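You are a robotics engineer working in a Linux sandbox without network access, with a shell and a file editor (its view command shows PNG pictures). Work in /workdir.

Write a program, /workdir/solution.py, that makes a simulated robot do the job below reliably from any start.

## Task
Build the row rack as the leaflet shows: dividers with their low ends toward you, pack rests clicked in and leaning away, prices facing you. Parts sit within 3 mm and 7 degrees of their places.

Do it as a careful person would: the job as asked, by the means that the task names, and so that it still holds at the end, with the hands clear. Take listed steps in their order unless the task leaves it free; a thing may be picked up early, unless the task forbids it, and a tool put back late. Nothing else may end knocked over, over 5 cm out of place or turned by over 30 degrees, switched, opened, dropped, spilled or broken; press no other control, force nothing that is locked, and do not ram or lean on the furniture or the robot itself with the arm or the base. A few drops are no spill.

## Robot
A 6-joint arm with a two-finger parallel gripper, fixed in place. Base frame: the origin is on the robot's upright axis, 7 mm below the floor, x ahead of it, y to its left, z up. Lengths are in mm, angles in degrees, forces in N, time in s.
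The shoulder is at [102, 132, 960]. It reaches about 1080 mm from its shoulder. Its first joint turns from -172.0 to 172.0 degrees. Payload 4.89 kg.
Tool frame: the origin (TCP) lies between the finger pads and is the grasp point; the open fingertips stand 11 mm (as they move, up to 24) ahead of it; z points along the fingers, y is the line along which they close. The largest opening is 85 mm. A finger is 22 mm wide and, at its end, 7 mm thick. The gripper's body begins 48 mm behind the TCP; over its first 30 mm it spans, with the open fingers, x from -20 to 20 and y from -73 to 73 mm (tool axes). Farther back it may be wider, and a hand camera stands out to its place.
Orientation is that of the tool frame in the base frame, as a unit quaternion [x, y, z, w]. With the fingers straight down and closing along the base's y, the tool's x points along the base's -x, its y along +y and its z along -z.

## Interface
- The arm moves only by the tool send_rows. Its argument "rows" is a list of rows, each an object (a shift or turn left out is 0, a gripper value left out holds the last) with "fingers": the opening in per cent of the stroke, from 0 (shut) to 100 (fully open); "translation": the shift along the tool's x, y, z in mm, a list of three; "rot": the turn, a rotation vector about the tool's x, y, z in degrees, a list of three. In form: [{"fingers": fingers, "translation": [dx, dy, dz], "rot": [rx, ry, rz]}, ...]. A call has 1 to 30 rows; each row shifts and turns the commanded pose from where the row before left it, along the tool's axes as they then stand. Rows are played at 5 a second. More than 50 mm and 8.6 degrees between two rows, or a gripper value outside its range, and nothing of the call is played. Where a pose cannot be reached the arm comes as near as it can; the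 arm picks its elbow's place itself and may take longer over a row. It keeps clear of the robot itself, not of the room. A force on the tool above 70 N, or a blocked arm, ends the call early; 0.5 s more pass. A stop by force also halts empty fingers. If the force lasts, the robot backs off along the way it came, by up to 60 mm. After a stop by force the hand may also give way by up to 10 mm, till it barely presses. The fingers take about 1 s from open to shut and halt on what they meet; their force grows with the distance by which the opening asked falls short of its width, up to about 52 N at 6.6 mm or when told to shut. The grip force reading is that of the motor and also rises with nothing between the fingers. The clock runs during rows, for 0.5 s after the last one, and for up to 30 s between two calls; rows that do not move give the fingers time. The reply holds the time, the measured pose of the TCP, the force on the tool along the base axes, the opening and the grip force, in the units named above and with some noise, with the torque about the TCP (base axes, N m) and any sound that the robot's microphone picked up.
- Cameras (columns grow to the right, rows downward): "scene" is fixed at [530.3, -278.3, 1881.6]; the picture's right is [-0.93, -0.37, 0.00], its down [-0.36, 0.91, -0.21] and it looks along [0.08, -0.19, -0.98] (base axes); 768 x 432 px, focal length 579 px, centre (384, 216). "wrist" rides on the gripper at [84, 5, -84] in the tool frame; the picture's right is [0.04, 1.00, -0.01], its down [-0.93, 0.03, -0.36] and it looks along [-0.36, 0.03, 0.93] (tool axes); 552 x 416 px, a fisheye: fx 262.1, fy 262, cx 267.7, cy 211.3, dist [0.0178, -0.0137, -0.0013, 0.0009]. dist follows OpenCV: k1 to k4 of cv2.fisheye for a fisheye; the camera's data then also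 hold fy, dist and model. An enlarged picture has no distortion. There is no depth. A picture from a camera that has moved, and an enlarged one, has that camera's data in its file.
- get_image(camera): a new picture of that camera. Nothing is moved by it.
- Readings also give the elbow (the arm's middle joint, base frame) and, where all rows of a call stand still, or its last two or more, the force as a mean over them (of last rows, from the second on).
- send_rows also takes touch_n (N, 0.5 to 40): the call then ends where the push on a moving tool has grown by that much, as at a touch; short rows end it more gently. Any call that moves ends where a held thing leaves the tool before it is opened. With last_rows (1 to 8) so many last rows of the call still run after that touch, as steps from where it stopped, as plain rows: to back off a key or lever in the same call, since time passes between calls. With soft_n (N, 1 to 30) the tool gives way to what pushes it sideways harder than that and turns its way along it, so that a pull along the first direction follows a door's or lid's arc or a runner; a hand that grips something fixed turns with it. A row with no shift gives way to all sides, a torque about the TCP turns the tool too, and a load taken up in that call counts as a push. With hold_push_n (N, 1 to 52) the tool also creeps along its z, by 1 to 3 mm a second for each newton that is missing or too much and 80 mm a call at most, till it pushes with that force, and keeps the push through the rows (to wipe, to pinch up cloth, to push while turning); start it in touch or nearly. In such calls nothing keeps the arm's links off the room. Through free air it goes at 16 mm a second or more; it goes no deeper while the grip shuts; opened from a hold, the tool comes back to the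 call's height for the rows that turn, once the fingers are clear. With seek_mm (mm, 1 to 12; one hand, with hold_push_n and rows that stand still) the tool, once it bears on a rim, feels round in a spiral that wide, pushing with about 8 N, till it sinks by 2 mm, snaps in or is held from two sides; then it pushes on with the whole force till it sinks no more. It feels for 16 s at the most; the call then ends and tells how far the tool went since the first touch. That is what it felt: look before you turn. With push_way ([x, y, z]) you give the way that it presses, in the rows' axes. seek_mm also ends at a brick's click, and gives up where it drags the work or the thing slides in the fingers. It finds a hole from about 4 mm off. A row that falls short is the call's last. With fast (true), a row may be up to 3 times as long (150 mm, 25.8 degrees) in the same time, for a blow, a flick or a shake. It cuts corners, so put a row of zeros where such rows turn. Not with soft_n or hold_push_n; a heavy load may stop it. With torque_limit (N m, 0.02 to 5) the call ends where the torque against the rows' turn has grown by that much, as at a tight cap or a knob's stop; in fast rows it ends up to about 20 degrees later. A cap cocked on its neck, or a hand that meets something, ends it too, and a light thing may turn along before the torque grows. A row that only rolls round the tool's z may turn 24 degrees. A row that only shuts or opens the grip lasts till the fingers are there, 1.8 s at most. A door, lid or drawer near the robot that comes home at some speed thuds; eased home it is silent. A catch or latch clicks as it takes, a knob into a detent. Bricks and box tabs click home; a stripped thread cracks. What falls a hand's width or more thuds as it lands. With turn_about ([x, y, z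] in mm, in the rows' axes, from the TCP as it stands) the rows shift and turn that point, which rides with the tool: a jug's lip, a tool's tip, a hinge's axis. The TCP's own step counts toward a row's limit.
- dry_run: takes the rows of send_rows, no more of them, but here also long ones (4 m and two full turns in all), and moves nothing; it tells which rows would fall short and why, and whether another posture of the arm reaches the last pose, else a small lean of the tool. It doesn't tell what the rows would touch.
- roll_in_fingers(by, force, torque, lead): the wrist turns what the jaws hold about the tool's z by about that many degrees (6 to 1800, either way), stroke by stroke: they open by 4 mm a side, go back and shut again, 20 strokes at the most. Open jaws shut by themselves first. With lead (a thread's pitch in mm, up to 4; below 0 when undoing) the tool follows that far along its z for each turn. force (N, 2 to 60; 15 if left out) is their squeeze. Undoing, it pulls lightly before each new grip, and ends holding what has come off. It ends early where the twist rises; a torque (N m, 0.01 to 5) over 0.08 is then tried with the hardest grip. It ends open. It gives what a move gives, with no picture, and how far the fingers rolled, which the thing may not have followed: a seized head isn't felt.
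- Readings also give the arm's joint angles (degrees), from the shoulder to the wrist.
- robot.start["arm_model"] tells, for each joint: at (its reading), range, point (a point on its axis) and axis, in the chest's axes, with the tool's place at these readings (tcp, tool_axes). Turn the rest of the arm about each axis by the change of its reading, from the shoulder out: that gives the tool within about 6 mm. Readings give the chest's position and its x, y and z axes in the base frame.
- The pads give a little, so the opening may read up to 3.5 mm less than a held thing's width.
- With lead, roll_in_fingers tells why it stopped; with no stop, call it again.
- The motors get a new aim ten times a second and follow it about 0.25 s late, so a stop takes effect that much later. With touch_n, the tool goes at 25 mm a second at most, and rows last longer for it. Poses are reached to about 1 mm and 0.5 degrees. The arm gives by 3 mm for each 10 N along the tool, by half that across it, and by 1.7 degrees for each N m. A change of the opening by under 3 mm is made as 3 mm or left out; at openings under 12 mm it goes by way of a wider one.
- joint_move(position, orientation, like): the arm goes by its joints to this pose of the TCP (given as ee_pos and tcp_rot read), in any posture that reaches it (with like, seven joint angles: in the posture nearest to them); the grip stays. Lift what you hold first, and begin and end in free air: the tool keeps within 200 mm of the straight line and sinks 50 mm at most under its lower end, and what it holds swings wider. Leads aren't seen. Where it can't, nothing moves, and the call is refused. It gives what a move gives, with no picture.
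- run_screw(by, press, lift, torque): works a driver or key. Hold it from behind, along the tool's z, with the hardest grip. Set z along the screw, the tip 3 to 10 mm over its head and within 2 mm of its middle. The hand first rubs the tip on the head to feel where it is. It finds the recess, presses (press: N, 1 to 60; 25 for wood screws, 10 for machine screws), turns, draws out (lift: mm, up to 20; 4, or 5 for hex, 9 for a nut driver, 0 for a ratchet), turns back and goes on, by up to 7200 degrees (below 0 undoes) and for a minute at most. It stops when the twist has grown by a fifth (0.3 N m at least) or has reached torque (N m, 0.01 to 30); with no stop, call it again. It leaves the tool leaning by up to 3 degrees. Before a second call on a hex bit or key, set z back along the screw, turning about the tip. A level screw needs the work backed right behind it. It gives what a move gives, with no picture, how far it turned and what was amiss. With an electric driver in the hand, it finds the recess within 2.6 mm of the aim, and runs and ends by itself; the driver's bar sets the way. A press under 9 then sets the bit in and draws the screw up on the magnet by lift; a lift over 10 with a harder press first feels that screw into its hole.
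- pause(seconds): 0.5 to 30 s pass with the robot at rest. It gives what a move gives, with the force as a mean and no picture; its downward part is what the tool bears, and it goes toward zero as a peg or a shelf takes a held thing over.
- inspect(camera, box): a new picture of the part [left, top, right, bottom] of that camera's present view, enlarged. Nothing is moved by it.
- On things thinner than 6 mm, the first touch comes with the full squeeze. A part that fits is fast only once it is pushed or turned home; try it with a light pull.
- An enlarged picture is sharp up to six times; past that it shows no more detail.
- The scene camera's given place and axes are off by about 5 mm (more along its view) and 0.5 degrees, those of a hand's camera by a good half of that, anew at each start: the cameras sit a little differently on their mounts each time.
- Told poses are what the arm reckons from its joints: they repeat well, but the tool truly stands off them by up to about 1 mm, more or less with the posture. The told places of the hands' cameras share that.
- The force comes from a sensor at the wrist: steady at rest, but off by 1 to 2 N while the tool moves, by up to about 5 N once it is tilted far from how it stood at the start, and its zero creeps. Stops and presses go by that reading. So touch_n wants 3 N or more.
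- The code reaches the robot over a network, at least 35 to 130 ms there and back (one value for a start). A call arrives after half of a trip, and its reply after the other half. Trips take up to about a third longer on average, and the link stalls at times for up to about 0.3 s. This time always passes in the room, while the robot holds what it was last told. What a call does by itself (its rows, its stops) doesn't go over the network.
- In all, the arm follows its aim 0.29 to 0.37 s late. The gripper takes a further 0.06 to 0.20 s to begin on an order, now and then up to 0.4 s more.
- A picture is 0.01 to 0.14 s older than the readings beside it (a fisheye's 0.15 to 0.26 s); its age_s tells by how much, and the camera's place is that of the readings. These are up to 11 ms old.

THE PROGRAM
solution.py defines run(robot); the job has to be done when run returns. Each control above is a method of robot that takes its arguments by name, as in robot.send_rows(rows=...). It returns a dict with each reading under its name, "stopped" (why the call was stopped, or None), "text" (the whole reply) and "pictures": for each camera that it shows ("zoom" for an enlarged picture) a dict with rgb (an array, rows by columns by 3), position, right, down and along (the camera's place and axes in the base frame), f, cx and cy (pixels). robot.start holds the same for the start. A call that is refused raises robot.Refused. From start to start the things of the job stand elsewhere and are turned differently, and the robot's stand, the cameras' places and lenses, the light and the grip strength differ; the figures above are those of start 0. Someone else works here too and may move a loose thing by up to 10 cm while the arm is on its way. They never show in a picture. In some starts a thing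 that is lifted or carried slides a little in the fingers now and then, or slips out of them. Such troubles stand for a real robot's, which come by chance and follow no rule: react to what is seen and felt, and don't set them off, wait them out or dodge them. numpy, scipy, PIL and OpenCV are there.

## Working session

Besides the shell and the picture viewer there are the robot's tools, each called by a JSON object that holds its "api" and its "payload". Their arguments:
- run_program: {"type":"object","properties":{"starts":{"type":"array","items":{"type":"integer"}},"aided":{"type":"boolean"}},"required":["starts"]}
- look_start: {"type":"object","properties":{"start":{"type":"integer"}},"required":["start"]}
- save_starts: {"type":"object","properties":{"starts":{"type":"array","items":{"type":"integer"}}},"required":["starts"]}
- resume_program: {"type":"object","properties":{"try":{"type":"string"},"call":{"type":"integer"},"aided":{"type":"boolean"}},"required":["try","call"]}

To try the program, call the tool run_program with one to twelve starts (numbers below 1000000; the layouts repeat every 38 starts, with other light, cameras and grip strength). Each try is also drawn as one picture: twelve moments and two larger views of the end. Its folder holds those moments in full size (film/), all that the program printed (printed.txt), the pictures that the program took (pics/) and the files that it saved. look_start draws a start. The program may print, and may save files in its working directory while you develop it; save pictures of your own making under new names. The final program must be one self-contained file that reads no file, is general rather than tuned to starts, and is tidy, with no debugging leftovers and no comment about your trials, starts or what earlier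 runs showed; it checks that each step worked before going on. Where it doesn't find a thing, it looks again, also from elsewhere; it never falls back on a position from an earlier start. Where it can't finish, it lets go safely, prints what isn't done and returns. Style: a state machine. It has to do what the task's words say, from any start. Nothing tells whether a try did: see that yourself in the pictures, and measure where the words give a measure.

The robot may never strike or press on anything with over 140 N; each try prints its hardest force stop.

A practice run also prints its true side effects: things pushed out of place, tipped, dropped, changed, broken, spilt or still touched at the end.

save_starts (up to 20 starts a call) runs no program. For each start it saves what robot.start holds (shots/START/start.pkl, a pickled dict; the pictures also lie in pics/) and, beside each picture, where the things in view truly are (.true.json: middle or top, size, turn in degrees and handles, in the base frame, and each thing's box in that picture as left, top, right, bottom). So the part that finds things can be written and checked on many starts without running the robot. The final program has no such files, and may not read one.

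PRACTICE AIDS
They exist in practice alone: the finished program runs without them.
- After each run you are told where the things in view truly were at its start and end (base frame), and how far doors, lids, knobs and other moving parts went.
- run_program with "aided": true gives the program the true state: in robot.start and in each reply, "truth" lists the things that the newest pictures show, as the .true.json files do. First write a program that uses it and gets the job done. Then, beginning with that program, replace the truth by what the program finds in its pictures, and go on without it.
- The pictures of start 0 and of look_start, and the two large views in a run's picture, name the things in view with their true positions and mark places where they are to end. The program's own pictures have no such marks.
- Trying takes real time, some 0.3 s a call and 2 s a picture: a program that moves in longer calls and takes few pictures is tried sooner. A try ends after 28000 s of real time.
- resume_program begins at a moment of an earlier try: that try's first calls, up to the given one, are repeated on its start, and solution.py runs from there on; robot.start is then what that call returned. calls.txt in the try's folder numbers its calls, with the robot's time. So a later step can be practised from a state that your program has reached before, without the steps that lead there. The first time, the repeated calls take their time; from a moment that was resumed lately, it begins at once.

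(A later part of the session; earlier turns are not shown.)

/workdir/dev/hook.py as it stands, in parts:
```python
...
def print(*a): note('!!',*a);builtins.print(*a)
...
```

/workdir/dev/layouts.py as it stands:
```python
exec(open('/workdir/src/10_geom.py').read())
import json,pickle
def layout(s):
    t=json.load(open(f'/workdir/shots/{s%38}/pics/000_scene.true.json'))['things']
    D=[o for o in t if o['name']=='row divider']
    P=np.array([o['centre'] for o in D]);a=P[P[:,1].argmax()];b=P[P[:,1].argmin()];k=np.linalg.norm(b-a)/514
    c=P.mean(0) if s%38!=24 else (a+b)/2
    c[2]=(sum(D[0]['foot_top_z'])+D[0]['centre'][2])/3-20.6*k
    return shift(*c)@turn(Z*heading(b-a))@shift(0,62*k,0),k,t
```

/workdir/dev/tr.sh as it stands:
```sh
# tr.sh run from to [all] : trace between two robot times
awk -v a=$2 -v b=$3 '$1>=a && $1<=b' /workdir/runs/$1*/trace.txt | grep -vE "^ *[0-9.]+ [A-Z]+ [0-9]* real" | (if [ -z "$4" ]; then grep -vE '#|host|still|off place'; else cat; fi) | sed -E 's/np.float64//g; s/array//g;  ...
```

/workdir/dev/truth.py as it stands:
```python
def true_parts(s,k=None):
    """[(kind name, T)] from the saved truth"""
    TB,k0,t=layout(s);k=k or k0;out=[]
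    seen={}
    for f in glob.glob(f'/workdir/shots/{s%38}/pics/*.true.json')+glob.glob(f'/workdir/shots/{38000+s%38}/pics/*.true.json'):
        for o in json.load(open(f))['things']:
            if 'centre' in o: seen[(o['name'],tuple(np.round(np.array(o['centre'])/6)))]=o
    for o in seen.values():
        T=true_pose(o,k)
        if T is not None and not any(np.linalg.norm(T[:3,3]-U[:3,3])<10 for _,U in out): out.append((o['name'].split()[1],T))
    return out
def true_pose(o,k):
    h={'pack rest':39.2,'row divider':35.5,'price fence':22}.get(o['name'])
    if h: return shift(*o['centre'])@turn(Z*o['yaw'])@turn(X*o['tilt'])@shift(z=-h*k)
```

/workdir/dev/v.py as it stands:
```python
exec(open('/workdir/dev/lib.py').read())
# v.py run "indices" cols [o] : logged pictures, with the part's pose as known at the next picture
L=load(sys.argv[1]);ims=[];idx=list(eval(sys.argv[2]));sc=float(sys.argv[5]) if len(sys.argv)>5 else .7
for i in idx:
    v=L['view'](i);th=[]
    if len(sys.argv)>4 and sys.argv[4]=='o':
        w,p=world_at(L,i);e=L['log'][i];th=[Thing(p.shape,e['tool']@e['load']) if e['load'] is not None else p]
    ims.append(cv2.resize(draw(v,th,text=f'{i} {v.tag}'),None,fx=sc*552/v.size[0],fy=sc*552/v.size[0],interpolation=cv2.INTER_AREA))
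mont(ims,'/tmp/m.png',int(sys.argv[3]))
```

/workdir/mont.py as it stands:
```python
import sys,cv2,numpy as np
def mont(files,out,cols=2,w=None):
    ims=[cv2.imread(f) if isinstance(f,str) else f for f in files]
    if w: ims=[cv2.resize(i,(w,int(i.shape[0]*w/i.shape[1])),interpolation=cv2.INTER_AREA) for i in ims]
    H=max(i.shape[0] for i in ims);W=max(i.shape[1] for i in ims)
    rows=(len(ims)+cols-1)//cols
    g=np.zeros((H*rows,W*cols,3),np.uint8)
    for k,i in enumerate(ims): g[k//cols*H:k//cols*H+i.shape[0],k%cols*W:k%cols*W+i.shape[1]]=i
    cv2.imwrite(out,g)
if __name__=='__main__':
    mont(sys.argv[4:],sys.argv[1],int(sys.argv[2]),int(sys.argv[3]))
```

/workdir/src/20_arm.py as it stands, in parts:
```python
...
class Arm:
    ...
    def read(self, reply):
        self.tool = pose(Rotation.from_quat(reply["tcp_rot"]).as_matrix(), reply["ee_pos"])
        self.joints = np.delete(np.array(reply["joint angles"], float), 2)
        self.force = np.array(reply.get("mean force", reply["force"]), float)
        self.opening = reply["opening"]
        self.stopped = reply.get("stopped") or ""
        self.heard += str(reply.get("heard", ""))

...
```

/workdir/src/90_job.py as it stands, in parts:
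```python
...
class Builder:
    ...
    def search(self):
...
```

```bash
cd /workdir && cat dev/hook.py; for s in 152028 152014 152023; do echo == $s; grep '!!' runs/044_start$s/trace.txt | head -12 | cut -c1-150; done
```

```text
import pickle,time,builtins,traceback
np.set_printoptions(suppress=True,precision=2,linewidth=170)
PICS=open('pics.bin','wb');LOG=[];TAG=[''];B=[None];NOW=[0];TRACE=open('trace.txt','w');SNAP=[];T0=time.time()
def note(*a): builtins.print('%6.1f'%NOW[0],*a,file=TRACE,flush=True)
def print(*a): note('!!',*a);builtins.print(*a)
def six(D): return np.r_[D[:3,3],rotvec_of(D)].round(1)
def brd(T): return six(inverse(B[0].mover.world.board.T)@T)
_vi=View.__init__
def _logged(self,picture,mount,tint,arm):
    _vi(self,picture,mount,tint,arm);self.index=len(LOG)
    p=dict(picture);png=cv2.imencode('.png',np.asarray(picture['rgb']))[1];p['rgb']=(PICS.tell(),len(png));PICS.write(png.tobytes());PICS.flush();m=B[0].mover;w=m.world
    LOG.append(dict(tag=TAG[0],picture=p,tool=arm.tool,opening=arm.opening,joints=arm.joints,load=m.load and m.load.T,
        world=w and (w.base.T,w.board.T,[q.T for q in w.parts],w.clutter,[q.homes.index(q.home) if q.home else None for q in w.parts]),part=w.parts.index(B[0].part) if w and B[0].part in w.parts else None))
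View.__init__=_logged
def wrap(name,after):
    f=globals()[name]
    def g(*a,**k):
        pre=after(*a,**k);next(pre)
        r=f(*a,**k)
        try: pre.send(r)
        except StopIteration: pass
        except Exception: note('HOOK Error',traceback.format_exc())
        return r
    globals()[name]=g
def _w(name): return lambda f: wrap(name,f)
@_w('best_match')
def _(views,world,part,guesses):
    s,T,_=yield
    if TAG[0]!='stock' or 1: note('  match %.2f'%s,[v.index for v in views][:4],None if T is None else brd(T),'vs guess',None if T is None else six(inverse(guesses[0])@T))
@_w('turn_by_price')
def _(v,w,p):
    r=yield
    note('  price',p.price_seen)
@_w('read_leaflet')
def _(*a):
    r=yield
    B[0].colours=r;note('  hues',np.angle(r,deg=True))
LAST=[0]
@_w('support')
def _(*a,**k):
    r=yield
    LAST.append(r)
@_w('track_host')
def _(views,mover,host,radius):
    T=host.T;r=yield
    note('  host',r,[v.index for v in views],np.array(LAST[-3:]),six(inverse(T)@host.T))
@_w('still_there')
def _(view,*a):
    r=yield
    note('  still',r,view.index,'%.2f'%LAST[-1])
@_w('fit_load')
def _(view,mover,*a):
    s,T,_=yield
    note('  load %.2f'%s,view.index,'in tool',np.r_[T[:3,3]-mover.load.T[:3,3],rotvec_of(T@inverse(mover.load.T))].round(1))
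@_w('plan_drag')
def _(arm,world,part,c):
    t=time.time();r=yield
    note('  drag',None if r is None else (len(r),brd(r[0])[:3],brd(r[-1])[:3],six(r[-1]@inverse(r[0]))[5]),'%.1fs'%(time.time()-t))
@_w('plan_hop')
def _(arm,world,part):
    t=time.time();c,tool,g,pl=yield
    if pl: note('  plan %.0f grip'%c,g,'w %.0f cost %.0f tilt %.0f ->'%(part.kind.widths[g],part.kind.costs[g],angle_between(tool[:3,2],-Z)),'home' if pl in part.homes else 'stop',pl.local[:3,3].round(),'tilt %.0f'%angle_between((pl.T@part.kind.grips[g])[:3,2],-Z),'%.1fs'%(time.time()-t))
@_w('lower')
def _(mover,place):
    REF[0]=place.T@inverse(mover.load.T);r=yield
    note('  lower',r,six(inverse(place.T)@mover.arm.tool@mover.load.T))
@_w('take')
def _(mover,part,tool,grip):
    REF[0]=tool;r=yield
    note('  took',six(mover.load.T@part.kind.grips[grip]))
@_w('click_in')
def _(*a):
    r=yield
    note('  click',r)
REF=[None];CALLS=[0]
class Spy:
    def __init__(s,r): s.r=r;s.start=r.start;s.Refused=r.Refused
    def __getattr__(s,n):
        def f(**k):
            if n=='send_rows': k=tamper(k)
            r=getattr(s.r,n)(**k);NOW[0]=r.get('t',NOW[0]);CALLS[0]+=1
            if n=='send_rows' and (REF[0] is not None or (TAG[0] in('drag','slide') and len(k)>1) or r.get('stopped') or r.get('heard')):
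                d=(np.array(r['ee_pos'])-REF[0][:3,3])@B[0].world.board.T[:3,:3] if REF[0] is not None else ''
                note('     #%d'%CALLS[0],len(k['rows']),{a:b for a,b in k.items() if a not in('rows','push_way')} or '',np.round(d,1) if len(d) else '','F',np.round(r.get('mean force',r['force']),1),'o',r['opening'],(r.get('stopped') or '')[:42],r.get('heard') or '')
            if n=='dry_run' and 'fall short' in r['text']: note('     dry',r['text'][:200].replace('\n',' '))
            return r
        return f
def tamper(k): return k
_travel=Mover.travel
def _t(self,*a,**k): REF[0]=None;return _travel(self,*a,**k)
Mover.travel=_t
for _s in State:
    _n=_s.name.lower()
    if hasattr(Builder,_n):
        def _m(self,f=getattr(Builder,_n),n=_n):
            TAG[0]=n;note(n.upper(),self.world.parts.index(self.part) if self.part else '','real %.0f'%(time.time()-T0));r=f(self)
            if n=='judge' and self.hop and self.hop.place and self.part.T is not None and gap(self.hop.place.T,self.part.T)[0]<30: note('  off place',six(inverse(self.hop.place.T)@self.part.T))
            return r
        setattr(Builder,_n,_m)
def run(robot):
    b=B[0]=Builder(Spy(robot))
    try: b.run()
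    except Exception: note(traceback.format_exc());raise
    finally:
        w=b.mover.world;out=dict(log=LOG,start=robot.start,mounts=b.eyes.mounts,tints=b.eyes.tints,colours=getattr(b,'colours',None))
        if w: out.update(base=w.base.T,board=w.board.T,scale=w.scale,clutter=w.clutter,leaflet=(w.leaflet.T,w.leaflet.shape.scale))
        import resource;note('peak MB',resource.getrusage(0).ru_maxrss//1024,'cpu',time.process_time())
        pickle.dump(out,open('log.pkl','wb'))
== 152028
 352.4 !! PUT: the part slipped out of the fingers
 891.8 !! PUT: the divider did not go in
 900.2 !! PUT: the part slipped out of the fingers
 984.3 !! TAKE: the part slipped out of the fingers
1085.7 !! PUT: the part slipped out of the fingers
1218.4 !! PUT: the part slipped out of the fingers
1363.7 !! PUT: the base is no longer to be seen
1397.5 !! PUT: the base is no longer to be seen
1416.7 !! RETHINK: the base is no longer to be seen
1435.2 !! RETHINK: the base is no longer to be seen
1454.2 !! RETHINK: the base is no longer to be seen
1579.3 !! PUT: the base is no longer to be seen
== 152014
 290.7 !! PUT: the part slipped out of the fingers
 794.4 !! PUT: the pack rest did not go in
 858.6 !! PUT: the part slipped out of the fingers
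 927.5 !! PUT: the divider did not go in
 959.3 !! PUT: the place has been moved
 980.2 !! RETHINK: the base is no longer to be seen
1000.0 !! RETHINK: the base is no longer to be seen
1089.7 !! PUT: the divider did not go in
1095.9 !! RETHINK: it can't be seen how the part sits in the fingers
1170.6 !! PUT: the divider did not go in
1353.5 !! PUT: the divider did not go in
1359.2 !! RETHINK: it can't be seen how the part sits in the fingers
== 152023
 528.3 !! PUT: the part slipped out of the fingers
1118.0 !! PUT: the part slipped out of the fingers
1300.7 !! PLAN: there is no way to take the fence home
1411.5 !! PLAN: there is no way to take the fence home
1435.2 !! PLAN: there is no way to take the fence home
1457.3 !! PLAN: there is no way to take the fence home
1480.1 !! PLAN: there is no way to take the fence home
1502.5 !! Not fitted: fence
```

```bash
cd /workdir && sh dev/tr.sh 044_start152028 330 1400 | grep -v "match 0\.[0-4]" | head -150
```

```text
 334.6 match 0.80 [81, 82, 83] [292.5 7.7 3.5 76.9 -92. -65.3] 
 334.6 plan 9 grip 172 w 33 cost 17 tilt 24 -> stop [ 86. -238. -6.] tilt 24 1.4s
 348.6 took [-0.1 0. 0.6 0. 0.1 0. ]
 352.4 !! PUT: the part slipped out of the fingers
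 359.8 match 0.93 [85, 86, 87] [ 87.4 -220.9 -5.4 81.6 -87. -61.3] 
 359.8 plan 0 grip 152 w 33 cost 5 tilt 1 -> stop [ 86. -238. -6.] tilt 0 5.6s
 375.1 took [-0.4 0. -0.2 0. 0.2 0. ]
 377.1 load 0.90 89 in tool [-0.6 -0.2 1. -0. 1.1 -0. ]
 381.5 lower True [ 0.5 0.4 0.2 -0.1 -0.3 -0. ]
 393.1 match 0.89 [90, 91, 92] [ 86.5 -239.1 -5.6 82.8 -84. -58.9] 
 393.1 plan 10 grip 105 w 33 cost 27 tilt 64 -> stop [-100. 18. -10.] tilt 45 0.8s
 410.0 took [ 0.3 0. -0.6 0. -0.2 0. ]
 418.8 load 0.90 95 in tool [-1.5 -0.2 -0.7 0. -0.8 -0.1]
 424.4 lower True [ 0.1 0.1 0.5 -0. 0. 0.2]
 436.5 match 0.92 [96, 97, 98] [-100.3 19.5 -8.1 0.2 0.3 -179.8] 
 436.5 plan 0 grip 618 w 33 cost 0 tilt 0 -> home [ 0. 18. -10.] tilt 0 0.9s
 454.8 took [ 0.2 0. 0. 0. -0.2 0. ]
 462.5 load 0.91 101 in tool [ 0.4 -0.4 -0.6 0.1 -0.2 -0.1]
 467.9 lower True [-0.2 0.5 1.5 0.3 0.2 -0.2]
 475.4 click True
 487.5 match 0.88 [102, 103, 104] [ -0.5 18.7 -10.1 -0.3 -0. -0.5] 
 497.6 match 0.89 [105, 106, 107] [ 182.1 -200.1 -1.9 94.2 77.9 72. ] 
 497.6 plan 2 grip 178 w 33 cost 9 tilt 15 -> stop [ 13. -238. -6.] tilt 0 2.2s
 516.6 took [0.3 0. 0.4 0. 0.1 0. ]
 519.4 load 0.85 109 in tool [-0.3 -0.1 0.4 -0. -0.4 -0.1]
 523.9 lower True [-0.2 -0.1 -1. -0. -0. -0. ]
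 535.7 match 0.92 [110, 111, 112] [ 12. -239.1 -5.7 83.5 83.7 59. ] 
 535.7 plan 10 grip 105 w 33 cost 27 tilt 64 -> stop [-100. 18. -10.] tilt 45 2.2s
 554.6 took [-0.5 0. 0.7 0. -0. 0. ]
 564.2 load 0.87 115 in tool [-3.8 -0.1 3.7 0. -2.2 -0. ]
 570.6 load 0.89 116 in tool [-2.3 -0. 0.9 0. -2.6 -0.1]
 570.6 load 0.49 116 in tool [ -6.1 -0. 4.6 -101.2 -0. -148.8]
 570.6 load 0.94 117 in tool [-3.4 -0.2 2. 0. -2.7 -0.1]
 582.1 lower True [-0. -1. 1.9 -0.6 0.1 -0.1]
 594.1 match 0.92 [118, 119, 120] [-100. 19. -8.1 0.1 0.3 -179.3] 
 594.1 plan 0 grip 618 w 33 cost 0 tilt 0 -> home [-100. 18. -10.] tilt 0 0.3s
 612.2 took [-0.5 0. 1. 0. -0.1 0. ]
 619.1 load 0.90 123 in tool [ 0.3 -0.4 -1.1 0.1 -0.2 -0.1]
 624.6 lower True [-0.2 0.8 1.6 -0. 0.2 0.1]
 630.2 click True
 642.4 match 0.90 [124, 125, 126] [-100.5 19.2 -9.7 -0.2 -0.1 0.1] 
 652.7 match 0.96 [127, 128, 129] [-255.3 -60.8 -13.3 -0. -0.1 -90. ] 
 652.7 plan 0 grip 14 w 4 cost 0 tilt 0 -> home [-151. 3. -10.] tilt 0 1.2s
 664.7 took [-0.1 0. 0.2 0. -0.2 0. ]
 678.9 lower True [ 0.7 0.3 0.5 0. -0.2 -0.4]
 691.2 match 0.86 [132, 133, 134] [-150.7 3.6 -9.7 -1.2 -1.6 89.9] 
 731.3 match 0.79 [138, 141, 144] [-162. -55.9 -15.2 48.7 -47.6 -81.7] 
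 731.3 match 0.52 [138, 141, 144] [-220.3 -54.7 6.7 -61.3 84.2 -86. ] 
 731.3 match 0.56 [138, 141, 144] [-219.3 -57.6 -1.8 -47. 86.5 -76.3] 
 731.3 match 0.70 [138, 141, 144] [-163.7 -53.1 -13.4 55.9 -52.8 -75.9] 
 731.3 match 0.57 [138, 141, 144] [-208.9 -32.2 2.2 95.8 1.6 -2.6] 
 731.3 match 0.52 [138, 141, 144] [-165.8 -65.6 3.4 84.3 -68.3 -64.4] 
 731.3 match 0.85 [138, 141, 144] [-161.8 -55.8 -14.8 47.4 -48.4 -80.6] 
 731.3 match 0.85 [138, 141, 144] [-161.8 -55.8 -14.8 47.4 -48.4 -80.6] 
 768.8 match 0.91 [147, 148, 149] [-162. -55.1 -15.4 48.3 -48.4 -80.5] 
 768.8 drag (4, ([-188.6, -60.8, 33. ]), ([-193.6, -55.8, 27.3]), (6.0)) 10.3s
 797.2 match 0.96 [150, 151, 152] [-161.9 -52. -14.9 48.9 -48.7 -80.6] 
 797.2 drag (6, ([-188.6, -57.7, 32.9]), ([-208.6, -57.6, 27.3]), (6.0)) 5.3s
 825.7 match 0.88 [153, 154, 155] [-176.4 -51.6 2.3 70.4 -69.8 -68.7] 
 825.7 plan 4 grip 438 w 70 cost 80 tilt 24 -> stop [-208. -68. 33.] tilt 66 1.6s
 843.0 took [ 1.8 0. -2.4 0. -0.2 0. ]
 889.6 lower False [15.1 -2.5 0.3 -1. -0.2 -0.1]
 891.8 !! PUT: the divider did not go in
 896.9 load 0.93 158 in tool [1. 0. 0.7 0.1 3. 0.1]
 896.9 load 0.52 158 in tool [ 0.8 -0. 0.7 -0.1 -177.1 0.1]
 896.9 load 0.75 158 in tool [ 9.9 -54.4 4.1 160. 45.2 67.3]
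 896.9 load 0.95 159 in tool [ 2.3 -0.2 0.1 0. 3. 0.2]
 900.2 !! PUT: the part slipped out of the fingers
 923.6 match 0.90 [160, 163, 166] [ 59.6 -276.6 -23.1 88.3 -26.5 -26.5] 
 923.6 match 0.60 [160, 163, 166] [ 19.5 -312.8 -24.3 -78.1 48. -49.5] 
 923.6 match 0.91 [160, 163, 166] [ 59.7 -276.3 -23.8 87.5 -26.4 -26.7] 
 923.6 match 0.57 [160, 163, 166] [ 59.4 -276.9 -22.5 -32.6 -110.9 105.5] 
 923.6 match 0.59 [160, 163, 166] [ 19.5 -312.8 -24.3 -78.1 48. -49.5] 
 923.6 match 0.57 [160, 163, 166] [ 16.6 -307.3 -24.4 -81.4 49.2 -49.1] 
 923.6 match 0.75 [160, 163, 166] [ 64. -53.5 -37.2 -34.5 -45.4 164.3] 
 923.6 match 0.66 [160, 163, 166] [ -98.8 -17. -6.6 -6.5 -54.5 -159.8] 
 961.9 match 0.89 [169, 170, 171] [ 58.7 -275.7 -23.9 87.8 -27.3 -25.8] 
 961.9 plan 1 grip 445 w 70 cost 79 tilt 0 -> stop [-118. -280. -24.] tilt 0 10.7s
 984.3 !! TAKE: the part slipped out of the fingers
 992.2 match 0.87 [173, 174, 175] [ 63.5 -266.9 -23.2 89. -28.2 -25.5] 
 992.2 plan 7 grip 454 w 70 cost 80 tilt 40 -> stop [-179. -315. -24.] tilt 40 5.2s
1017.6 took [-1.6 0. -0.3 0. 0.1 0. ]
1030.5 lower True [-0.2 0.2 -0.3 0. 0.1 0.1]
1041.2 match 0.93 [177, 178, 179] [-179.5 -315.4 -24.8 52.3 90.2 91.3] 
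1041.2 plan 5 grip 436 w 70 cost 80 tilt 32 -> stop [-256. -68. 33.] tilt 58 1.4s
1057.8 took [ 0.3 0. 0.6 0. -0.3 0. ]
1085.7 !! PUT: the part slipped out of the fingers
1121.9 match 0.91 [185, 188, 191] [-193.8 -28.4 2. 84.8 -26.4 -28.1] 
1121.9 match 0.51 [185, 188, 191] [-181.4 -94.2 2.3 -80.1 -41.4 46.1] 
1121.9 match 0.70 [185, 188, 191] [-233.2 -66.5 2.5 -77.5 51.6 -44.3] 
1121.9 match 0.91 [185, 188, 191] [-193.7 -28.3 1.9 84.8 -26.6 -28. ] 
1121.9 match 0.52 [185, 188, 191] [-200.9 -38.6 0.4 79.7 -23.6 -29.6] 
1121.9 match 0.65 [185, 188, 191] [-203.8 -83.2 -4.4 -3.6 -116.9 -135.2] 
1121.9 match 0.52 [185, 188, 191] [-236.1 -74.5 2.1 -84.2 38. -36.2] 
1121.9 match 0.89 [185, 188, 191] [-194. -28.8 2.6 88.5 -27.3 -26.9] 
1121.9 match 0.65 [185, 188, 191] [-148.7 48.5 84.5 157.9 66.9 -25.3] 
1121.9 match 0.71 [185, 188, 191] [-142.8 18.6 40. 122.5 45.9 104.6] 
1159.6 match 0.85 [194, 195, 196] [-193.2 -29. 1.7 87.6 -27.5 -27. ] 
1159.6 drag (3, ([-205.6, -56.9, 28.1]), ([-215.6, -56.9, 27.3]), (-0.0)) 4.1s
1190.3 match 0.96 [197, 198, 199] [-203.5 -28.5 1.6 87.5 -27.9 -26.9] 
1190.3 plan 26 grip 440 w 70 cost 80 tilt 16 -> stop [-208. -68. 33.] tilt 74 1.3s
1213.0 took [ 0.2 0. -0.5 0. -0. 0. ]
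1218.4 !! PUT: the part slipped out of the fingers
1255.4 match 0.60 [204, 207, 210] [-186.1 -89.8 0.3 -82.3 41.9 -49. ] 
1255.4 match 0.59 [204, 207, 210] [-186.2 -89.8 0.4 -82.4 42. -49. ] 
1255.4 match 0.85 [204, 207, 210] [-144.5 -58.7 2.5 88.5 -21.5 -21.4] 
1255.4 match 0.80 [204, 207, 210] [-145.3 -60.6 -20.3 -11.5 82. -113.5] 
1255.4 match 0.61 [204, 207, 210] [-117.6 78.5 22.3 60.7 -59. 70.6] 
1293.1 match 0.89 [213, 214, 215] [-144.2 -58.9 2.2 89.9 -21.2 -20.8] 
1340.4 match 0.94 [219, 220, 221] [-4.6 56.4 -8.9 0.1 0.1 0.8] 
1340.4 plan 0 grip 618 w 33 cost 0 tilt 0 -> home [ 0. 18. -10.] tilt 0 0.2s
1352.0 took [ 0.9 0. -0.7 0. -0.1 0. ]
1363.7 !! PUT: the base is no longer to be seen
1381.0 load 0.73 227 in tool [-1. 0. -0.5 -0. -1.5 -0. ]
1381.0 load 0.52 227 in tool [ 0.1 -0. -0.5 -15.7 0. -179.3]
1381.0 load 0.86 228 in tool [-0.9 -0.2 -0.8 0. -1.5 -0.1]
1397.5 !! PUT: the base is no longer to be seen
```

```bash
cd /workdir && sh dev/tr.sh 044_start152014 740 1000 a | head -150
```

```text
 742.6 still True 136 0.95
 746.4 #483 13 {'touch_n': 6} [-0.1 -0.2 -0.2] F [ 0.2 -0.7 -0.2] o 46.4 
 747.8 #484 1 [-0.1 -0.2 -0. ] F [ 0.1 -0.7 0.2] o 34.7 
 749.7 #485 4 {'touch_n': 15} [-0.2 -0.4 18.1] F [ 0.4 -0.2 -0.6] o 34.7 
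 749.7 took [ 0.2 0. -0. 0. 0. 0. ]
 758.9 host True [137] [0.97 0.97 0.68] [-0.2 -0. 0. -0. 0. -0. ]
 758.9 load 0.93 138 in tool [-0.3 -0.1 1. 0. -3.1 -0. ]
 764.3 load 0.91 139 in tool [ 0.6 -0. 1.8 0. -0.5 0. ]
 764.3 load 0.59 139 in tool [ 4.3 -0. 0.2 26. -0. 178.1]
 764.3 load 0.86 140 in tool [-0.5 -0.1 2.9 0. -0.5 0. ]
 771.0 #497 3 [ 0.1 0.1 31.6] F [ 0.1 -0.4 -0.4] o 34.7 
 772.7 #498 5 {'touch_n': 8} [-0.2 0.3 14.4] F [ 0.4 -0.4 -0.3] o 34.7 
 774.8 #499 11 {'touch_n': 6} [-0.1 0.1 5.9] F [-0.4 -0.6 0.9] o 34.7 st 7: the force on the tool ch 
 792.2 #500 5 {'hold_push_n': 9, 'seek_mm': 3} [-1.8 -2. 5.8] F [0.3 0.1 7.1] o 34.7 
 792.2 lower False [-3.3 -0.9 5.7 0.9 1.2 -1. ]
 794.4 #501 7 [-1.1 -2.4 41.3] F [-0.1 -0.2 -0.6] o 34.7 
 794.4 !! PUT: the pack rest did not go in
 799.2 load 0.91 141 in tool [ 0.4 -0. 2.9 0. -0.5 0.1]
 799.2 load 0.56 141 in tool [ 4.7 0. 0.4 -26.3 0.1 -178.1]
 799.2 load 0.84 142 in tool [-0.5 -0.1 3.9 0. -0.6 0.1]
 805.2 host True [143] [0.31 0.97 0.97] [-3.3 -0.9 -0. -0. 0. 0.3]
 805.2 load 0.90 144 in tool [ 0.1 -0. -0.8 0. -1.2 -0. ]
 807.2 #510 3 [-0.1 0. 31.6] F [-0. -0.3 -0.2] o 34.7 
 809.0 #511 5 {'touch_n': 8} [-0.1 -0.2 14.1] F [ 0. -0.4 -0.5] o 34.7 
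 811.1 #512 11 {'touch_n': 6} [0.1 0.1 2. ] F [-0.3 -0.2 0.8] o 34.7 st 8: the force on the tool ch 
 811.1 lower True [ 0.1 0.3 1.9 0.1 -0. -0.2]
 812.9 #513 5 {'hold_push_n': 20} [-0.2 1.1 1.4] F [-1.8 -0.9 15.9] o 34.7 
 814.7 #514 5 {'hold_push_n': 30} [0.2 0.4 0.4] F [-4. -1.1 27.3] o 34.7 snap
 816.1 #515 3 [0.2 0.3 0.5] F [ 1. -0.5 4.2] o 34.7 
 817.5 #516 3 [0.3 0.2 0.5] F [3.3 1.8 0.2] o 34.7 
 818.9 #517 3 [0.2 0.2 0.5] F [ 2.9 -0.2 0.1] o 34.7 
 820.2 #518 3 [0.2 0.4 0.5] F [ 0.3 -0.2 0.3] o 34.7 
 820.2 click True
 821.4 #519 1 [0.3 0.5 0.4] F [-0.1 0. -0.1] o 46.8 
 823.4 #520 6 [ 0.1 0.4 41. ] F [-0.1 -0.4 -0.2] o 46.8 
 832.6 match 0.91 [145, 146, 147] [-105.7 17.6 -9.2 -0.1 -0.3 -0.8] 
 832.6 host True [146, 145, 147] [0.98 0.98 0.57] [-0.2 -0.2 0. -0. 0. 0.1]
 832.6 off place [ 0.3 0.6 1. 0.1 -0.3 -0.9]
 843.1 match 0.98 [148, 149, 150] [-261.4 -62.6 -13.7 -0.1 -0.1 -90.1] 
 843.1 plan 0 grip 14 w 4 cost 0 tilt 0 -> home [-154. 3. -10.] tilt 0 1.1s
 849.3 still True 151 0.88
 852.7 #542 12 {'touch_n': 6} [-0.3 0.6 0. ] F [ 0.4 -0.2 0.4] o 16.4 
 854.3 #543 1 [-0.3 0.6 0. ] F [ 0.4 -0.1 0.5] o 4.0 
 856.2 #544 4 {'touch_n': 15} [-0.5 0.5 18.1] F [ 0.1 0. -0.3] o 4.0 
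 856.2 took [ 0.6 0. 0. 0. -0.1 0. ]
 858.6 #546 30 F [0. 0.1 0. ] o 0.0 st 8: the held thing left the thud
 858.6 !! PUT: the part slipped out of the fingers
 866.2 match 0.97 [152, 153, 154] [-261.1 -62. -13.9 1.8 -2.1 -90.1] 
 866.2 plan 0 grip 14 w 4 cost 0 tilt 2 -> home [-154. 3. -10.] tilt 0 1.0s
 872.4 still True 155 0.87
 875.9 #559 13 {'touch_n': 6} [-0.1 -0.1 0.1] F [ 0.2 -0.4 -0.2] o 16.0 
 877.7 #560 1 [-0.1 -0.1 0.1] F [ 0.2 -0.5 -0. ] o 4.0 
 879.6 #561 4 {'touch_n': 15} [-0.4 -0.2 18. ] F [ 0.3 -0.1 -0.4] o 4.0 
 879.6 took [-0.1 0. 0.1 0. -0.1 0. ]
 889.1 host True [156] [0.96 0.48 0.39] [ 0.4 -0.1 -0. 0. -0. 0.1]
 890.7 #566 3 [-0.2 0.1 32.6] F [-0.2 -0.2 -0.1] o 4.0 
 892.5 #567 5 {'touch_n': 8} [-0.3 0.2 14.4] F [-0.2 -0.1 0.1] o 4.0 
 894.1 #568 11 {'touch_n': 6} [-0.1 0.4 10. ] F [-0.1 0.2 1. ] o 4.0 st 5: the force on the tool ch 
 895.3 #569 2 {'touch_n': 8} [-0.2 -0.7 13.5] F [ 0. -1. -0.6] o 4.0 
 897.0 #570 11 {'touch_n': 6} [-0.2 -0.7 10.1] F [ 0. -0.5 0.4] o 4.0 st 5: the force on the tool ch 
 898.1 #571 2 {'touch_n': 8} [ 0. 0.5 13.7] F [ 0.2 -0.4 -0.3] o 4.0 
 899.8 #572 11 {'touch_n': 6} [-0.2 0.3 10. ] F [0.1 0.1 0.3] o 4.0 st 5: the force on the tool ch 
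 901.0 #573 2 {'touch_n': 8} [ 0.7 0. 14.1] F [-0.1 1.3 0.3] o 4.0 
 902.6 #574 11 {'touch_n': 6} [ 0. 0.4 10.2] F [0.3 0.3 0.2] o 4.0 st 5: the force on the tool ch 
 903.8 #575 2 {'touch_n': 8} [ 0.1 0. 14. ] F [ 0.2 0.3 -0.8] o 4.0 
 905.4 #576 11 {'touch_n': 6} [ 0. 0. 10.1] F [0. 0.2 0. ] o 4.0 st 5: the force on the tool ch 
 906.6 #577 2 {'touch_n': 8} [ 0. 0.1 13.6] F [ 0.1 -0.4 -0.6] o 4.0 
 908.2 #578 11 {'touch_n': 6} [0. 0.2 9.8] F [0.3 0.2 0.7] o 4.0 st 5: the force on the tool ch 
 925.6 #579 5 {'hold_push_n': 9, 'seek_mm': 3} [-1.7 1.2 7.9] F [0.6 0.5 7.3] o 4.9 
 925.6 lower False [ 0.9 0.9 7.9 -1.2 0.3 3. ]
 927.5 #580 6 [-1.2 0.4 42.4] F [-1.8 -1. -7.8] o 4.3 
 927.5 !! PUT: the divider did not go in
 933.9 load 0.53 157 in tool [-1.2 -0. 6. 0. -5.8 -0. ]
 933.9 load 0.45 157 in tool [ 0.8 0. -16.9 16. -0. -179.3]
 933.9 load 0.38 157 in tool [-16.3 -0. -74.4 177.6 0. -29.4]
 933.9 load 0.91 158 in tool [-2.8 0.1 5.6 -0.1 -5.8 -0.1]
 947.4 host False [159] [0.09 0.07 0.08] [ 0. -0. 0. 0. 0. -0.]
 959.3 host True [160, 161, 162] [0.32 0.8 0.62] [36.6 -9.1 0. -0. -0. -1.2]
 959.3 host True [160, 161, 162] [0.1 0.6 0.45] [ 75.5 -47. -0.2 -0. 0. -14.6]
 959.3 !! PUT: the place has been moved
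 980.2 host True [163, 164, 165] [0.79 0.79 0.63] [-0.5 0. -0. -0. -0. -0. ]
 980.2 host False [163, 164, 165] [0.44 0.44 0.33] [ 0. 0. 0. -0. -0. -0.]
 980.2 !! RETHINK: the base is no longer to be seen
1000.0 host True [166, 167, 168] [0.81 0.81 0.63] [-0.1 -0.1 -0. -0. -0. 0. ]
1000.0 host False [166, 167, 168] [0.45 0.45 0.33] [ 0. 0. 0. -0. -0. -0.]
1000.0 !! RETHINK: the base is no longer to be seen
```

```bash
cd /workdir && python dev/v.py 044_start152014 "156,157,158,159,160,163" 3 && cp /tmp/m.png /tmp/m1.png && sh dev/tr.sh 044_start152028 1285 1400 a | grep -v "match 0\.[0-4]" | head -60
```

```text
1293.1 match 0.89 [213, 214, 215] [-144.2 -58.9 2.2 89.9 -21.2 -20.8] 
1303.5 #814 12 {'touch_n': 6} F [-0.2 0.1 0.5] o 45.3 
1308.9 #816 16 {'touch_n': 20} F [-5.9 -0.5 2.4] o 34.1 pop
1310.5 #817 1 F [-0.8 0.4 -0.5] o 46.8 snap
1321.8 host True [216, 217, 218] [0.83 0.83 0.58] [ 2.8 -1. -0. 0. 0. -0. ]
1321.8 host True [216, 217, 218] [0.96 0.96 0.49] [-0.9 -2.8 -0. 0. -0. 0.6]
1340.4 match 0.94 [219, 220, 221] [-4.6 56.4 -8.9 0.1 0.1 0.8] 
1340.4 host True [221, 220, 219] [0.98 0.98 0.45] [ 0.5 0.1 0. -0. -0. 0. ]
1340.4 plan 0 grip 618 w 33 cost 0 tilt 0 -> home [ 0. 18. -10.] tilt 0 0.2s
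1345.2 still True 222 0.95
1348.4 #840 12 {'touch_n': 6} [-0.6 0.9 -0.9] F [-0.2 -0.1 0.5] o 45.3 
1349.9 #841 1 [-0.2 0.9 -0.7] F [ 0.2 -1.4 0.9] o 34.1 
1352.0 #842 4 {'touch_n': 15} [-0.7 0.8 17.1] F [ -0. 0.1 -10.5] o 34.1 
1352.0 took [ 0.9 0. -0.7 0. -0.1 0. ]
1354.2 host False [223] [0.14 0.21 0.28] [0. 0. 0. 0. 0. 0.]
1363.7 host True [224, 225, 226] [0.49 0.49 0.37] [-0.3 0.3 0.1 -0. 0. -0. ]
1363.7 host False [224, 225, 226] [0.08 0.12 0.1 ] [0. 0. 0. 0. 0. 0.]
1363.7 !! PUT: the base is no longer to be seen
1381.0 #856 29 F [-0.3 0.5 -1.6] o 34.1 pop
1381.0 load 0.73 227 in tool [-1. 0. -0.5 -0. -1.5 -0. ]
1381.0 load 0.52 227 in tool [ 0.1 -0. -0.5 -15.7 0. -179.3]
1381.0 load 0.86 228 in tool [-0.9 -0.2 -0.8 0. -1.5 -0.1]
1388.1 host False [229] [0.08 0.08 0.06] [0. 0. 0. 0. 0. 0.]
1397.5 host True [230, 231, 232] [0.79 0.79 0.55] [ 0.3 -0.1 -0. -0. -0. 0. ]
1397.5 host False [230, 231, 232] [0.07 0.17 0.17] [0. 0. 0. 0. 0. 0.]
1397.5 !! PUT: the base is no longer to be seen
```

View /tmp/m1.png

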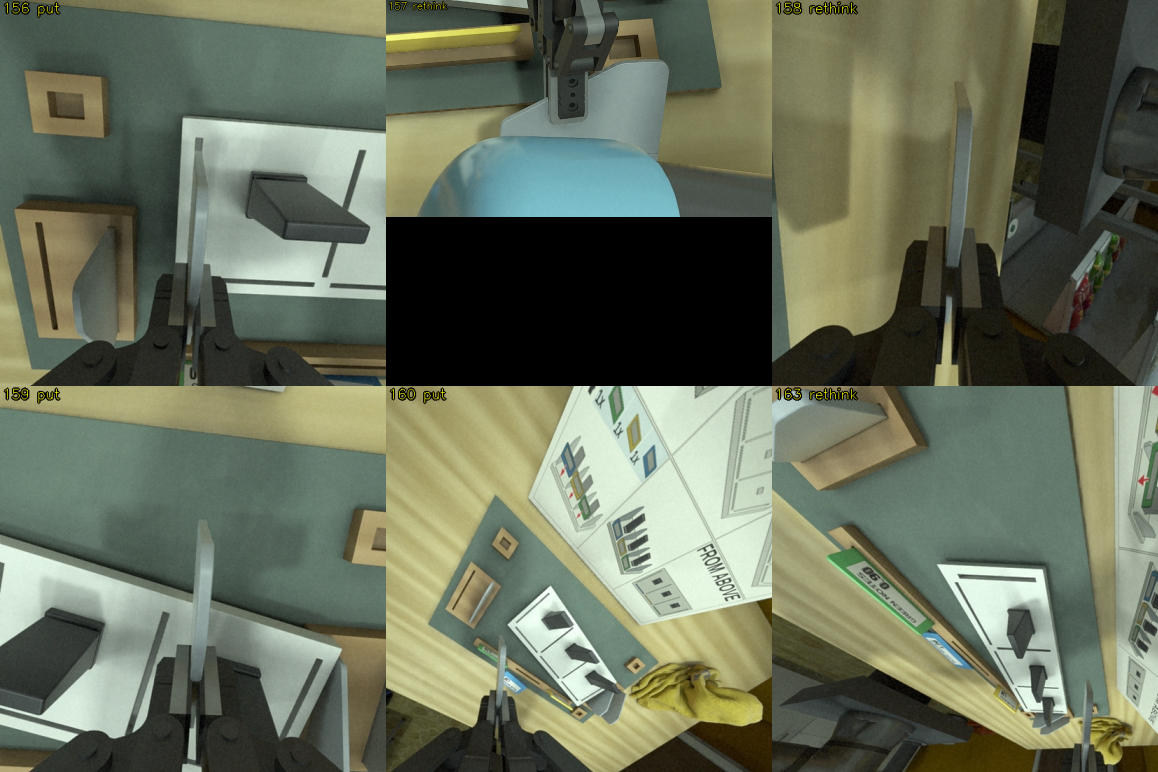

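```bash
cd /workdir && sh dev/tr.sh 044_start152023 1085 1420 | grep -v "match 0\.[0-6]" | head -50; python - <<'E'
import glob,re,numpy as np
rows=[]
for f in sorted(glob.glob('runs/0[34]*/trace.txt')):
    L=open(f).read().split('\n')
    for i,l in enumerate(L):
        if "{'touch_n': 15}" in l:
            F=lambda l:np.array(re.search(r'F \[([^\]]*)\]',l).group(1).split(),float)
            j=i-1
            while j>0 and "touch_n': 6" not in L[j]: j-=1
            rows.append((F(l)[2],f[5:21],l.split()[0],F(l),l[-40:]))
rows.sort(key=lambda r:r[0])
print(len(rows),np.percentile([r[0] for r in rows],[1,5,50,95,99]))
for r in rows[:25]: print(r[1:])
E
```

```text
1087.6 match 0.95 [189, 190, 191] [ 1.3 -52.3 -10.2 -3.9 -0.1 0.1] 
1087.6 price True
1097.6 match 0.95 [192, 193, 194] [-117.2 -140.2 -14.4 -0.4 -0.1 -0.1] 
1097.6 price True
1097.6 plan 0 grip 12 w 4 cost 0 tilt 0 -> home [ 99. -51. -10.] tilt 0 1.1s
1114.7 took [-0.5 0. 0. 0. -0.3 0. ]
1118.0 !! PUT: the part slipped out of the fingers
1138.4 match 0.94 [196, 199, 202] [ -67.1 -74.1 -15.1 -9.9 121.5 -122.3] 
1138.4 match 0.94 [196, 199, 202] [-67.1 -74.1 -15.1 89.4 7.3 8.2] 
1138.4 match 0.94 [196, 199, 202] [ -59.7 -116.7 -14.9 -90. -8.2 7.3] 
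1138.4 match 0.94 [196, 199, 202] [ -59.7 -116.8 -14.9 11.2 -122.6 -122.2] 
1138.4 match 0.90 [196, 199, 202] [ -60.3 -117. -15.6 -89. -9.3 5.9] 
1138.4 match 0.90 [196, 199, 202] [ -60.3 -117. -15.6 12.8 -122.5 -123.8] 
1138.4 match 0.95 [196, 199, 202] [-67.1 -74.1 -15.1 89.5 7.2 8.2] 
1178.8 match 0.81 [205, 206, 207] [-67.4 -74.4 -15.8 89.2 7.6 8.5] 
1178.8 price False
1224.9 match 0.90 [211, 212, 213] [-0.4 20.8 -8.6 -0.1 -0.4 -0.9] 
1224.9 plan 8 grip 616 w 33 cost 2 tilt 16 -> home [ 0. 18. -10.] tilt 16 0.2s
1236.9 took [ 0.1 0. 0.5 0. -0. 0. ]
1238.9 load 0.93 216 in tool [ 0.1 0.1 -1.5 -0. -0.6 0. ]
1261.8 lower True [-0.5 -2.5 1.3 -0.1 0.9 -0.6]
1272.5 click True
1288.2 match 0.93 [217, 218, 219] [ 0.1 18. -9.4 -0. -0.4 0.2] 
1300.7 match 0.89 [220, 221, 222] [-67.6 -75.5 -14.9 90.4 7.8 8.1] 
1300.7 price False
1300.7 drag None 11.8s
1300.7 !! PLAN: there is no way to take the fence home
1321.2 match 0.91 [223, 224, 225] [-67.7 -75.2 -15.3 89.5 7.9 8. ] 
1321.2 price False
1321.2 drag (46, ([-63.8, -96.7, 11.6]), ([146.2, -91.7, 11.8]), (-12.0)) 12.6s
1376.1 match 0.91 [226, 227, 228] [138.1 -65.3 -15.2 90.9 6.2 5.5] 
1376.1 price False
1376.1 drag (4, ([141. , -87. , 11.6]), ([146. , -92. , 11.6]), (-6.0)) 12.4s
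1411.5 match 0.80 [229, 230, 231] [142.4 -68.9 -15.5 91.1 4.7 4.3] 
1411.5 price False
1411.5 drag None 18.9s
1411.5 !! PLAN: there is no way to take the fence home
1916 [-2.6 -1.7 -0.4  1.5  3. ]
('044_start152028/', '1352.0', array([ -0. ,   0.1, -10.5]), '0.8 17.1] F [ -0.    0.1 -10.5] o 34.1  ')
('042_start152019/', '695.9', array([-2.6,  0.6, -5.1]), '1 -0.4 18. ] F [-2.6  0.6 -5.1] o 34.0  ')
('044_start152022/', '237.6', array([ 1. ,  1.1, -4.4]), '2 -0.5 17.6] F [ 1.   1.1 -4.4] o 33.9  ')
('042_start152019/', '486.1', array([-1.3,  0.4, -4.3]), '3 -0.6 18.2] F [-1.3  0.4 -4.3] o 34.0  ')
('044_start152022/', '386.1', array([ 1. ,  1. , -4.1]), '3  0.  18. ] F [ 1.   1.  -4.1] o 33.9  ')
('044_start152022/', '571.6', array([ 1.2,  1.4, -4. ]), '2 -0.2 18. ] F [ 1.2  1.4 -4. ] o 33.9  ')
('033_start76036/t', '1242.5', array([-1.7,  0.2, -3.5]), '3 -0.2 12.6] F [-1.7  0.2 -3.5] o 70.0  ')
('037_start76036/t', '2460.4', array([-1.5,  2.4, -3.5]), '.1  0.2 17.6] F [-1.5  2.4 -3.5] o 3.6  ')
('044_start152013/', '200.6', array([ 2.3,  2.1, -3.5]), '8 -1.2 17.5] F [ 2.3  2.1 -3.5] o 35.6  ')
('033_start76007/t', '1926.9', array([-7. ,  3.8, -3.4]), '.4 -1.7 16.6] F [-7.   3.8 -3.4] o 4.8  ')
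('043_start152012/', '668.8', array([-1. ,  0.4, -3.4]), '6  0.3 18.1] F [-1.   0.4 -3.4] o 35.7  ')
('033_start76009/t', '2135.2', array([-0.7, -0.4, -3.2]), '.3 -0.4 18.2] F [-0.7 -0.4 -3.2] o 4.2  ')
('037_start76009/t', '192.0', array([ 0.5, -1.4, -3.2]), '2 -0.5 17.9] F [ 0.5 -1.4 -3.2] o 35.7  ')
('033_start76036/t', '482.0', array([-2.2,  0.6, -3.1]), '5  0.1 17.8] F [-2.2  0.6 -3.1] o 33.5  ')
('040_start114035/', '367.1', array([ 0. , -0.1, -3. ]), '3 -0.8 18.5] F [ 0.  -0.1 -3. ] o 33.5  ')
('043_start152012/', '515.7', array([-0.8,  0.2, -3. ]), '  -0.1 17.2] F [-0.8  0.2 -3. ] o 35.7  ')
('033_start76028/t', '434.3', array([-0.4,  0.4, -2.9]), '2  0.1 18.1] F [-0.4  0.4 -2.9] o 33.9  ')
('033_start76036/t', '1311.5', array([-0.6,  0. , -2.7]), '.1  0.4 17.7] F [-0.6  0.  -2.7] o 3.6  ')
('039_start114008/', '211.2', array([ 1.7,  1.2, -2.7]), '4  1.  18.8] F [ 1.7  1.2 -2.7] o 33.8  ')
('033_start76009/t', '333.4', array([ 0.4, -1.1, -2.6]), '  -0.8 19.2] F [ 0.4 -1.1 -2.6] o 35.7  ')
('037_start76036/t', '2417.8', array([-1.1,  1.5, -2.6]), '.4  0.5 18.6] F [-1.1  1.5 -2.6] o 3.6  ')
('039_start114013/', '243.7', array([-3.2,  1.2, -2.6]), '3  0.3 17.6] F [-3.2  1.2 -2.6] o 35.6  ')
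('042_start152002/', '243.5', array([ 0.7, -3.4, -2.6]), '4  0.5 18.5] F [ 0.7 -3.4 -2.6] o 33.2  ')
('037_start76023/t', '478.9', array([ 1.3,  0.2, -2.5]), '8  0.5 18.2] F [ 1.3  0.2 -2.5] o 33.9  ')
('040_start114035/', '519.7', array([-0.4,  0.6, -2.5]), '   0.3 18.2] F [-0.4  0.6 -2.5] o 33.5  ')
```

```bash
cd /workdir && cat dev/v.py dev/lib.py; ls runs/044_start152023/film
```

```text
exec(open('/workdir/dev/lib.py').read())
# v.py run "indices" cols [o] : logged pictures, with the part's pose as known at the next picture
L=load(sys.argv[1]);ims=[];idx=list(eval(sys.argv[2]));sc=float(sys.argv[5]) if len(sys.argv)>5 else .7
for i in idx:
    v=L['view'](i);th=[]
    if len(sys.argv)>4 and sys.argv[4]=='o':
        w,p=world_at(L,i);e=L['log'][i];th=[Thing(p.shape,e['tool']@e['load']) if e['load'] is not None else p]
    ims.append(cv2.resize(draw(v,th,text=f'{i} {v.tag}'),None,fx=sc*552/v.size[0],fy=sc*552/v.size[0],interpolation=cv2.INTER_AREA))
mont(ims,'/tmp/m.png',int(sys.argv[3]))
import pickle,json,os,sys,glob,time
sys.path.insert(0,'/workdir')
for _f in sorted(glob.glob('/workdir/src/*.py')): exec(compile(open(_f).read(),_f,'exec'))
exec(open('/workdir/dev/layouts.py').read().split('\n',1)[1])
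from mont import mont
np.set_printoptions(suppress=True,precision=2,linewidth=170)
class FakeRobot:
    def __init__(s,st): s.start=st
def start_of(s): return pickle.load(open(f'/workdir/shots/{s}/start.pkl','rb'))
def draw(view,things,others=(),gain=.8,text=''):
    im=np.ascontiguousarray((255*(view.rgb[:,:,::-1]/255)**gain).astype('u1'))
    for k,t in enumerate(things):
        if t.T is None: continue
        for p in outline_in(view,t.shape,t.T,[o for o in others if o is not t])[2]:
            cv2.circle(im,tuple((p*16).round().astype(int)),14,[(0,0,255),(0,255,0),(255,0,255),(255,255,0)][k%4],-1,cv2.LINE_AA,4)
    cv2.putText(im,text,(3,18),0,.65,(0,0,0),4);cv2.putText(im,text,(3,18),0,.65,(0,255,255),1)
    return im
def load(run,fresh=False):
    d=glob.glob(f'/workdir/runs/{run}*')[0];s=int(d.split('start')[1]);L=pickle.load(open(d+'/log.pkl','rb'))
    st=L.get('start') or start_of(s);arm=Arm(FakeRobot(st));eyes=Eyes(arm.robot,arm)
    if not fresh and 'mounts' in L:
        for k in eyes.mounts: eyes.mounts[k][:]=L['mounts'][k]
    def view(i):
        e=L['log'][i];p=dict(e['picture']);p['rgb']=cv2.imdecode(np.fromfile(d+'/pics.bin','u1',p['rgb'][1],offset=p['rgb'][0]) if isinstance(p['rgb'],tuple) else p['rgb'],1)
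        arm.tool,arm.opening,arm.joints=e['tool'],e['opening'],e['joints'];arm.aim=arm.tool
        v=eyes.view('scene' if np.linalg.norm(p['position']-e['tool'][:3,3])>200 else 'wrist',p);v.tag=e['tag'];v.index=i;return v
    L['view']=view;L['tagged']=lambda *t:[view(i) for i,e in enumerate(L['log']) if e['tag'] in t];L['eyes']=eyes;L['arm']=arm;L['s']=s
    if 'tints' in L and not fresh:
        for k in eyes.tints: eyes.tints[k][:]=L['tints'][k]
    elif 'base' in L and not fresh:
        white=apply(L['base'],grid(range(-140, 141, 7), range(-35, 51, 7), [0]))
        for tint in eyes.tints.values():
            rgb=np.vstack([v.colours(white[v.shows(white)]) for v in L['tagged']('survey')[1:] if v.tint is tint]);rgb = rgb[rgb.max(axis=1) <= max(245, np.percentile(rgb.max(axis=1), 30))]
            tint*=np.median(rgb/rgb.mean(axis=1,keepdims=True).clip(1),axis=0)
    return L
exec(open('/workdir/dev/truth.py').read())
def world_at(L,i):
    """world as it was when picture i was taken"""
    e=L['log'][i];w=World(e['world'][0],L['scale']);w.board.T=e['world'][1];w.leaflet=Thing(leaflet_shape(420,L['leaflet'][1]),L['leaflet'][0]);w.clutter=L['clutter']
    if 'behind' not in L: L['behind']=backdrops(w,[L['view'](j) for j in [j for j,q in enumerate(L['log']) if q['tag']=='stock'][:-4:3]])
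    w.parts=kit_parts(w,L['arm'],L['colours'],L['behind'])
    for p,T in zip(w.parts,e['world'][2]): p.T=T
    if len(e['world'])>3:
        w.clutter=e['world'][3]
        for p,h in zip(w.parts,e['world'][4]): p.home=None if h is None else p.homes[h]
    return w,(w.parts[e['part']] if e['part'] is not None else None)
def six(D): return np.r_[D[:3,3],rotvec_of(D)].round(1)
00_0s.png
01_31s.png
02_87s.png
03_129s.png
04_211s.png
05_340s.png
06_477s.png
07_751s.png
08_879s.png
09_1033s.png
10_1297s.png
11_1519s.png
```

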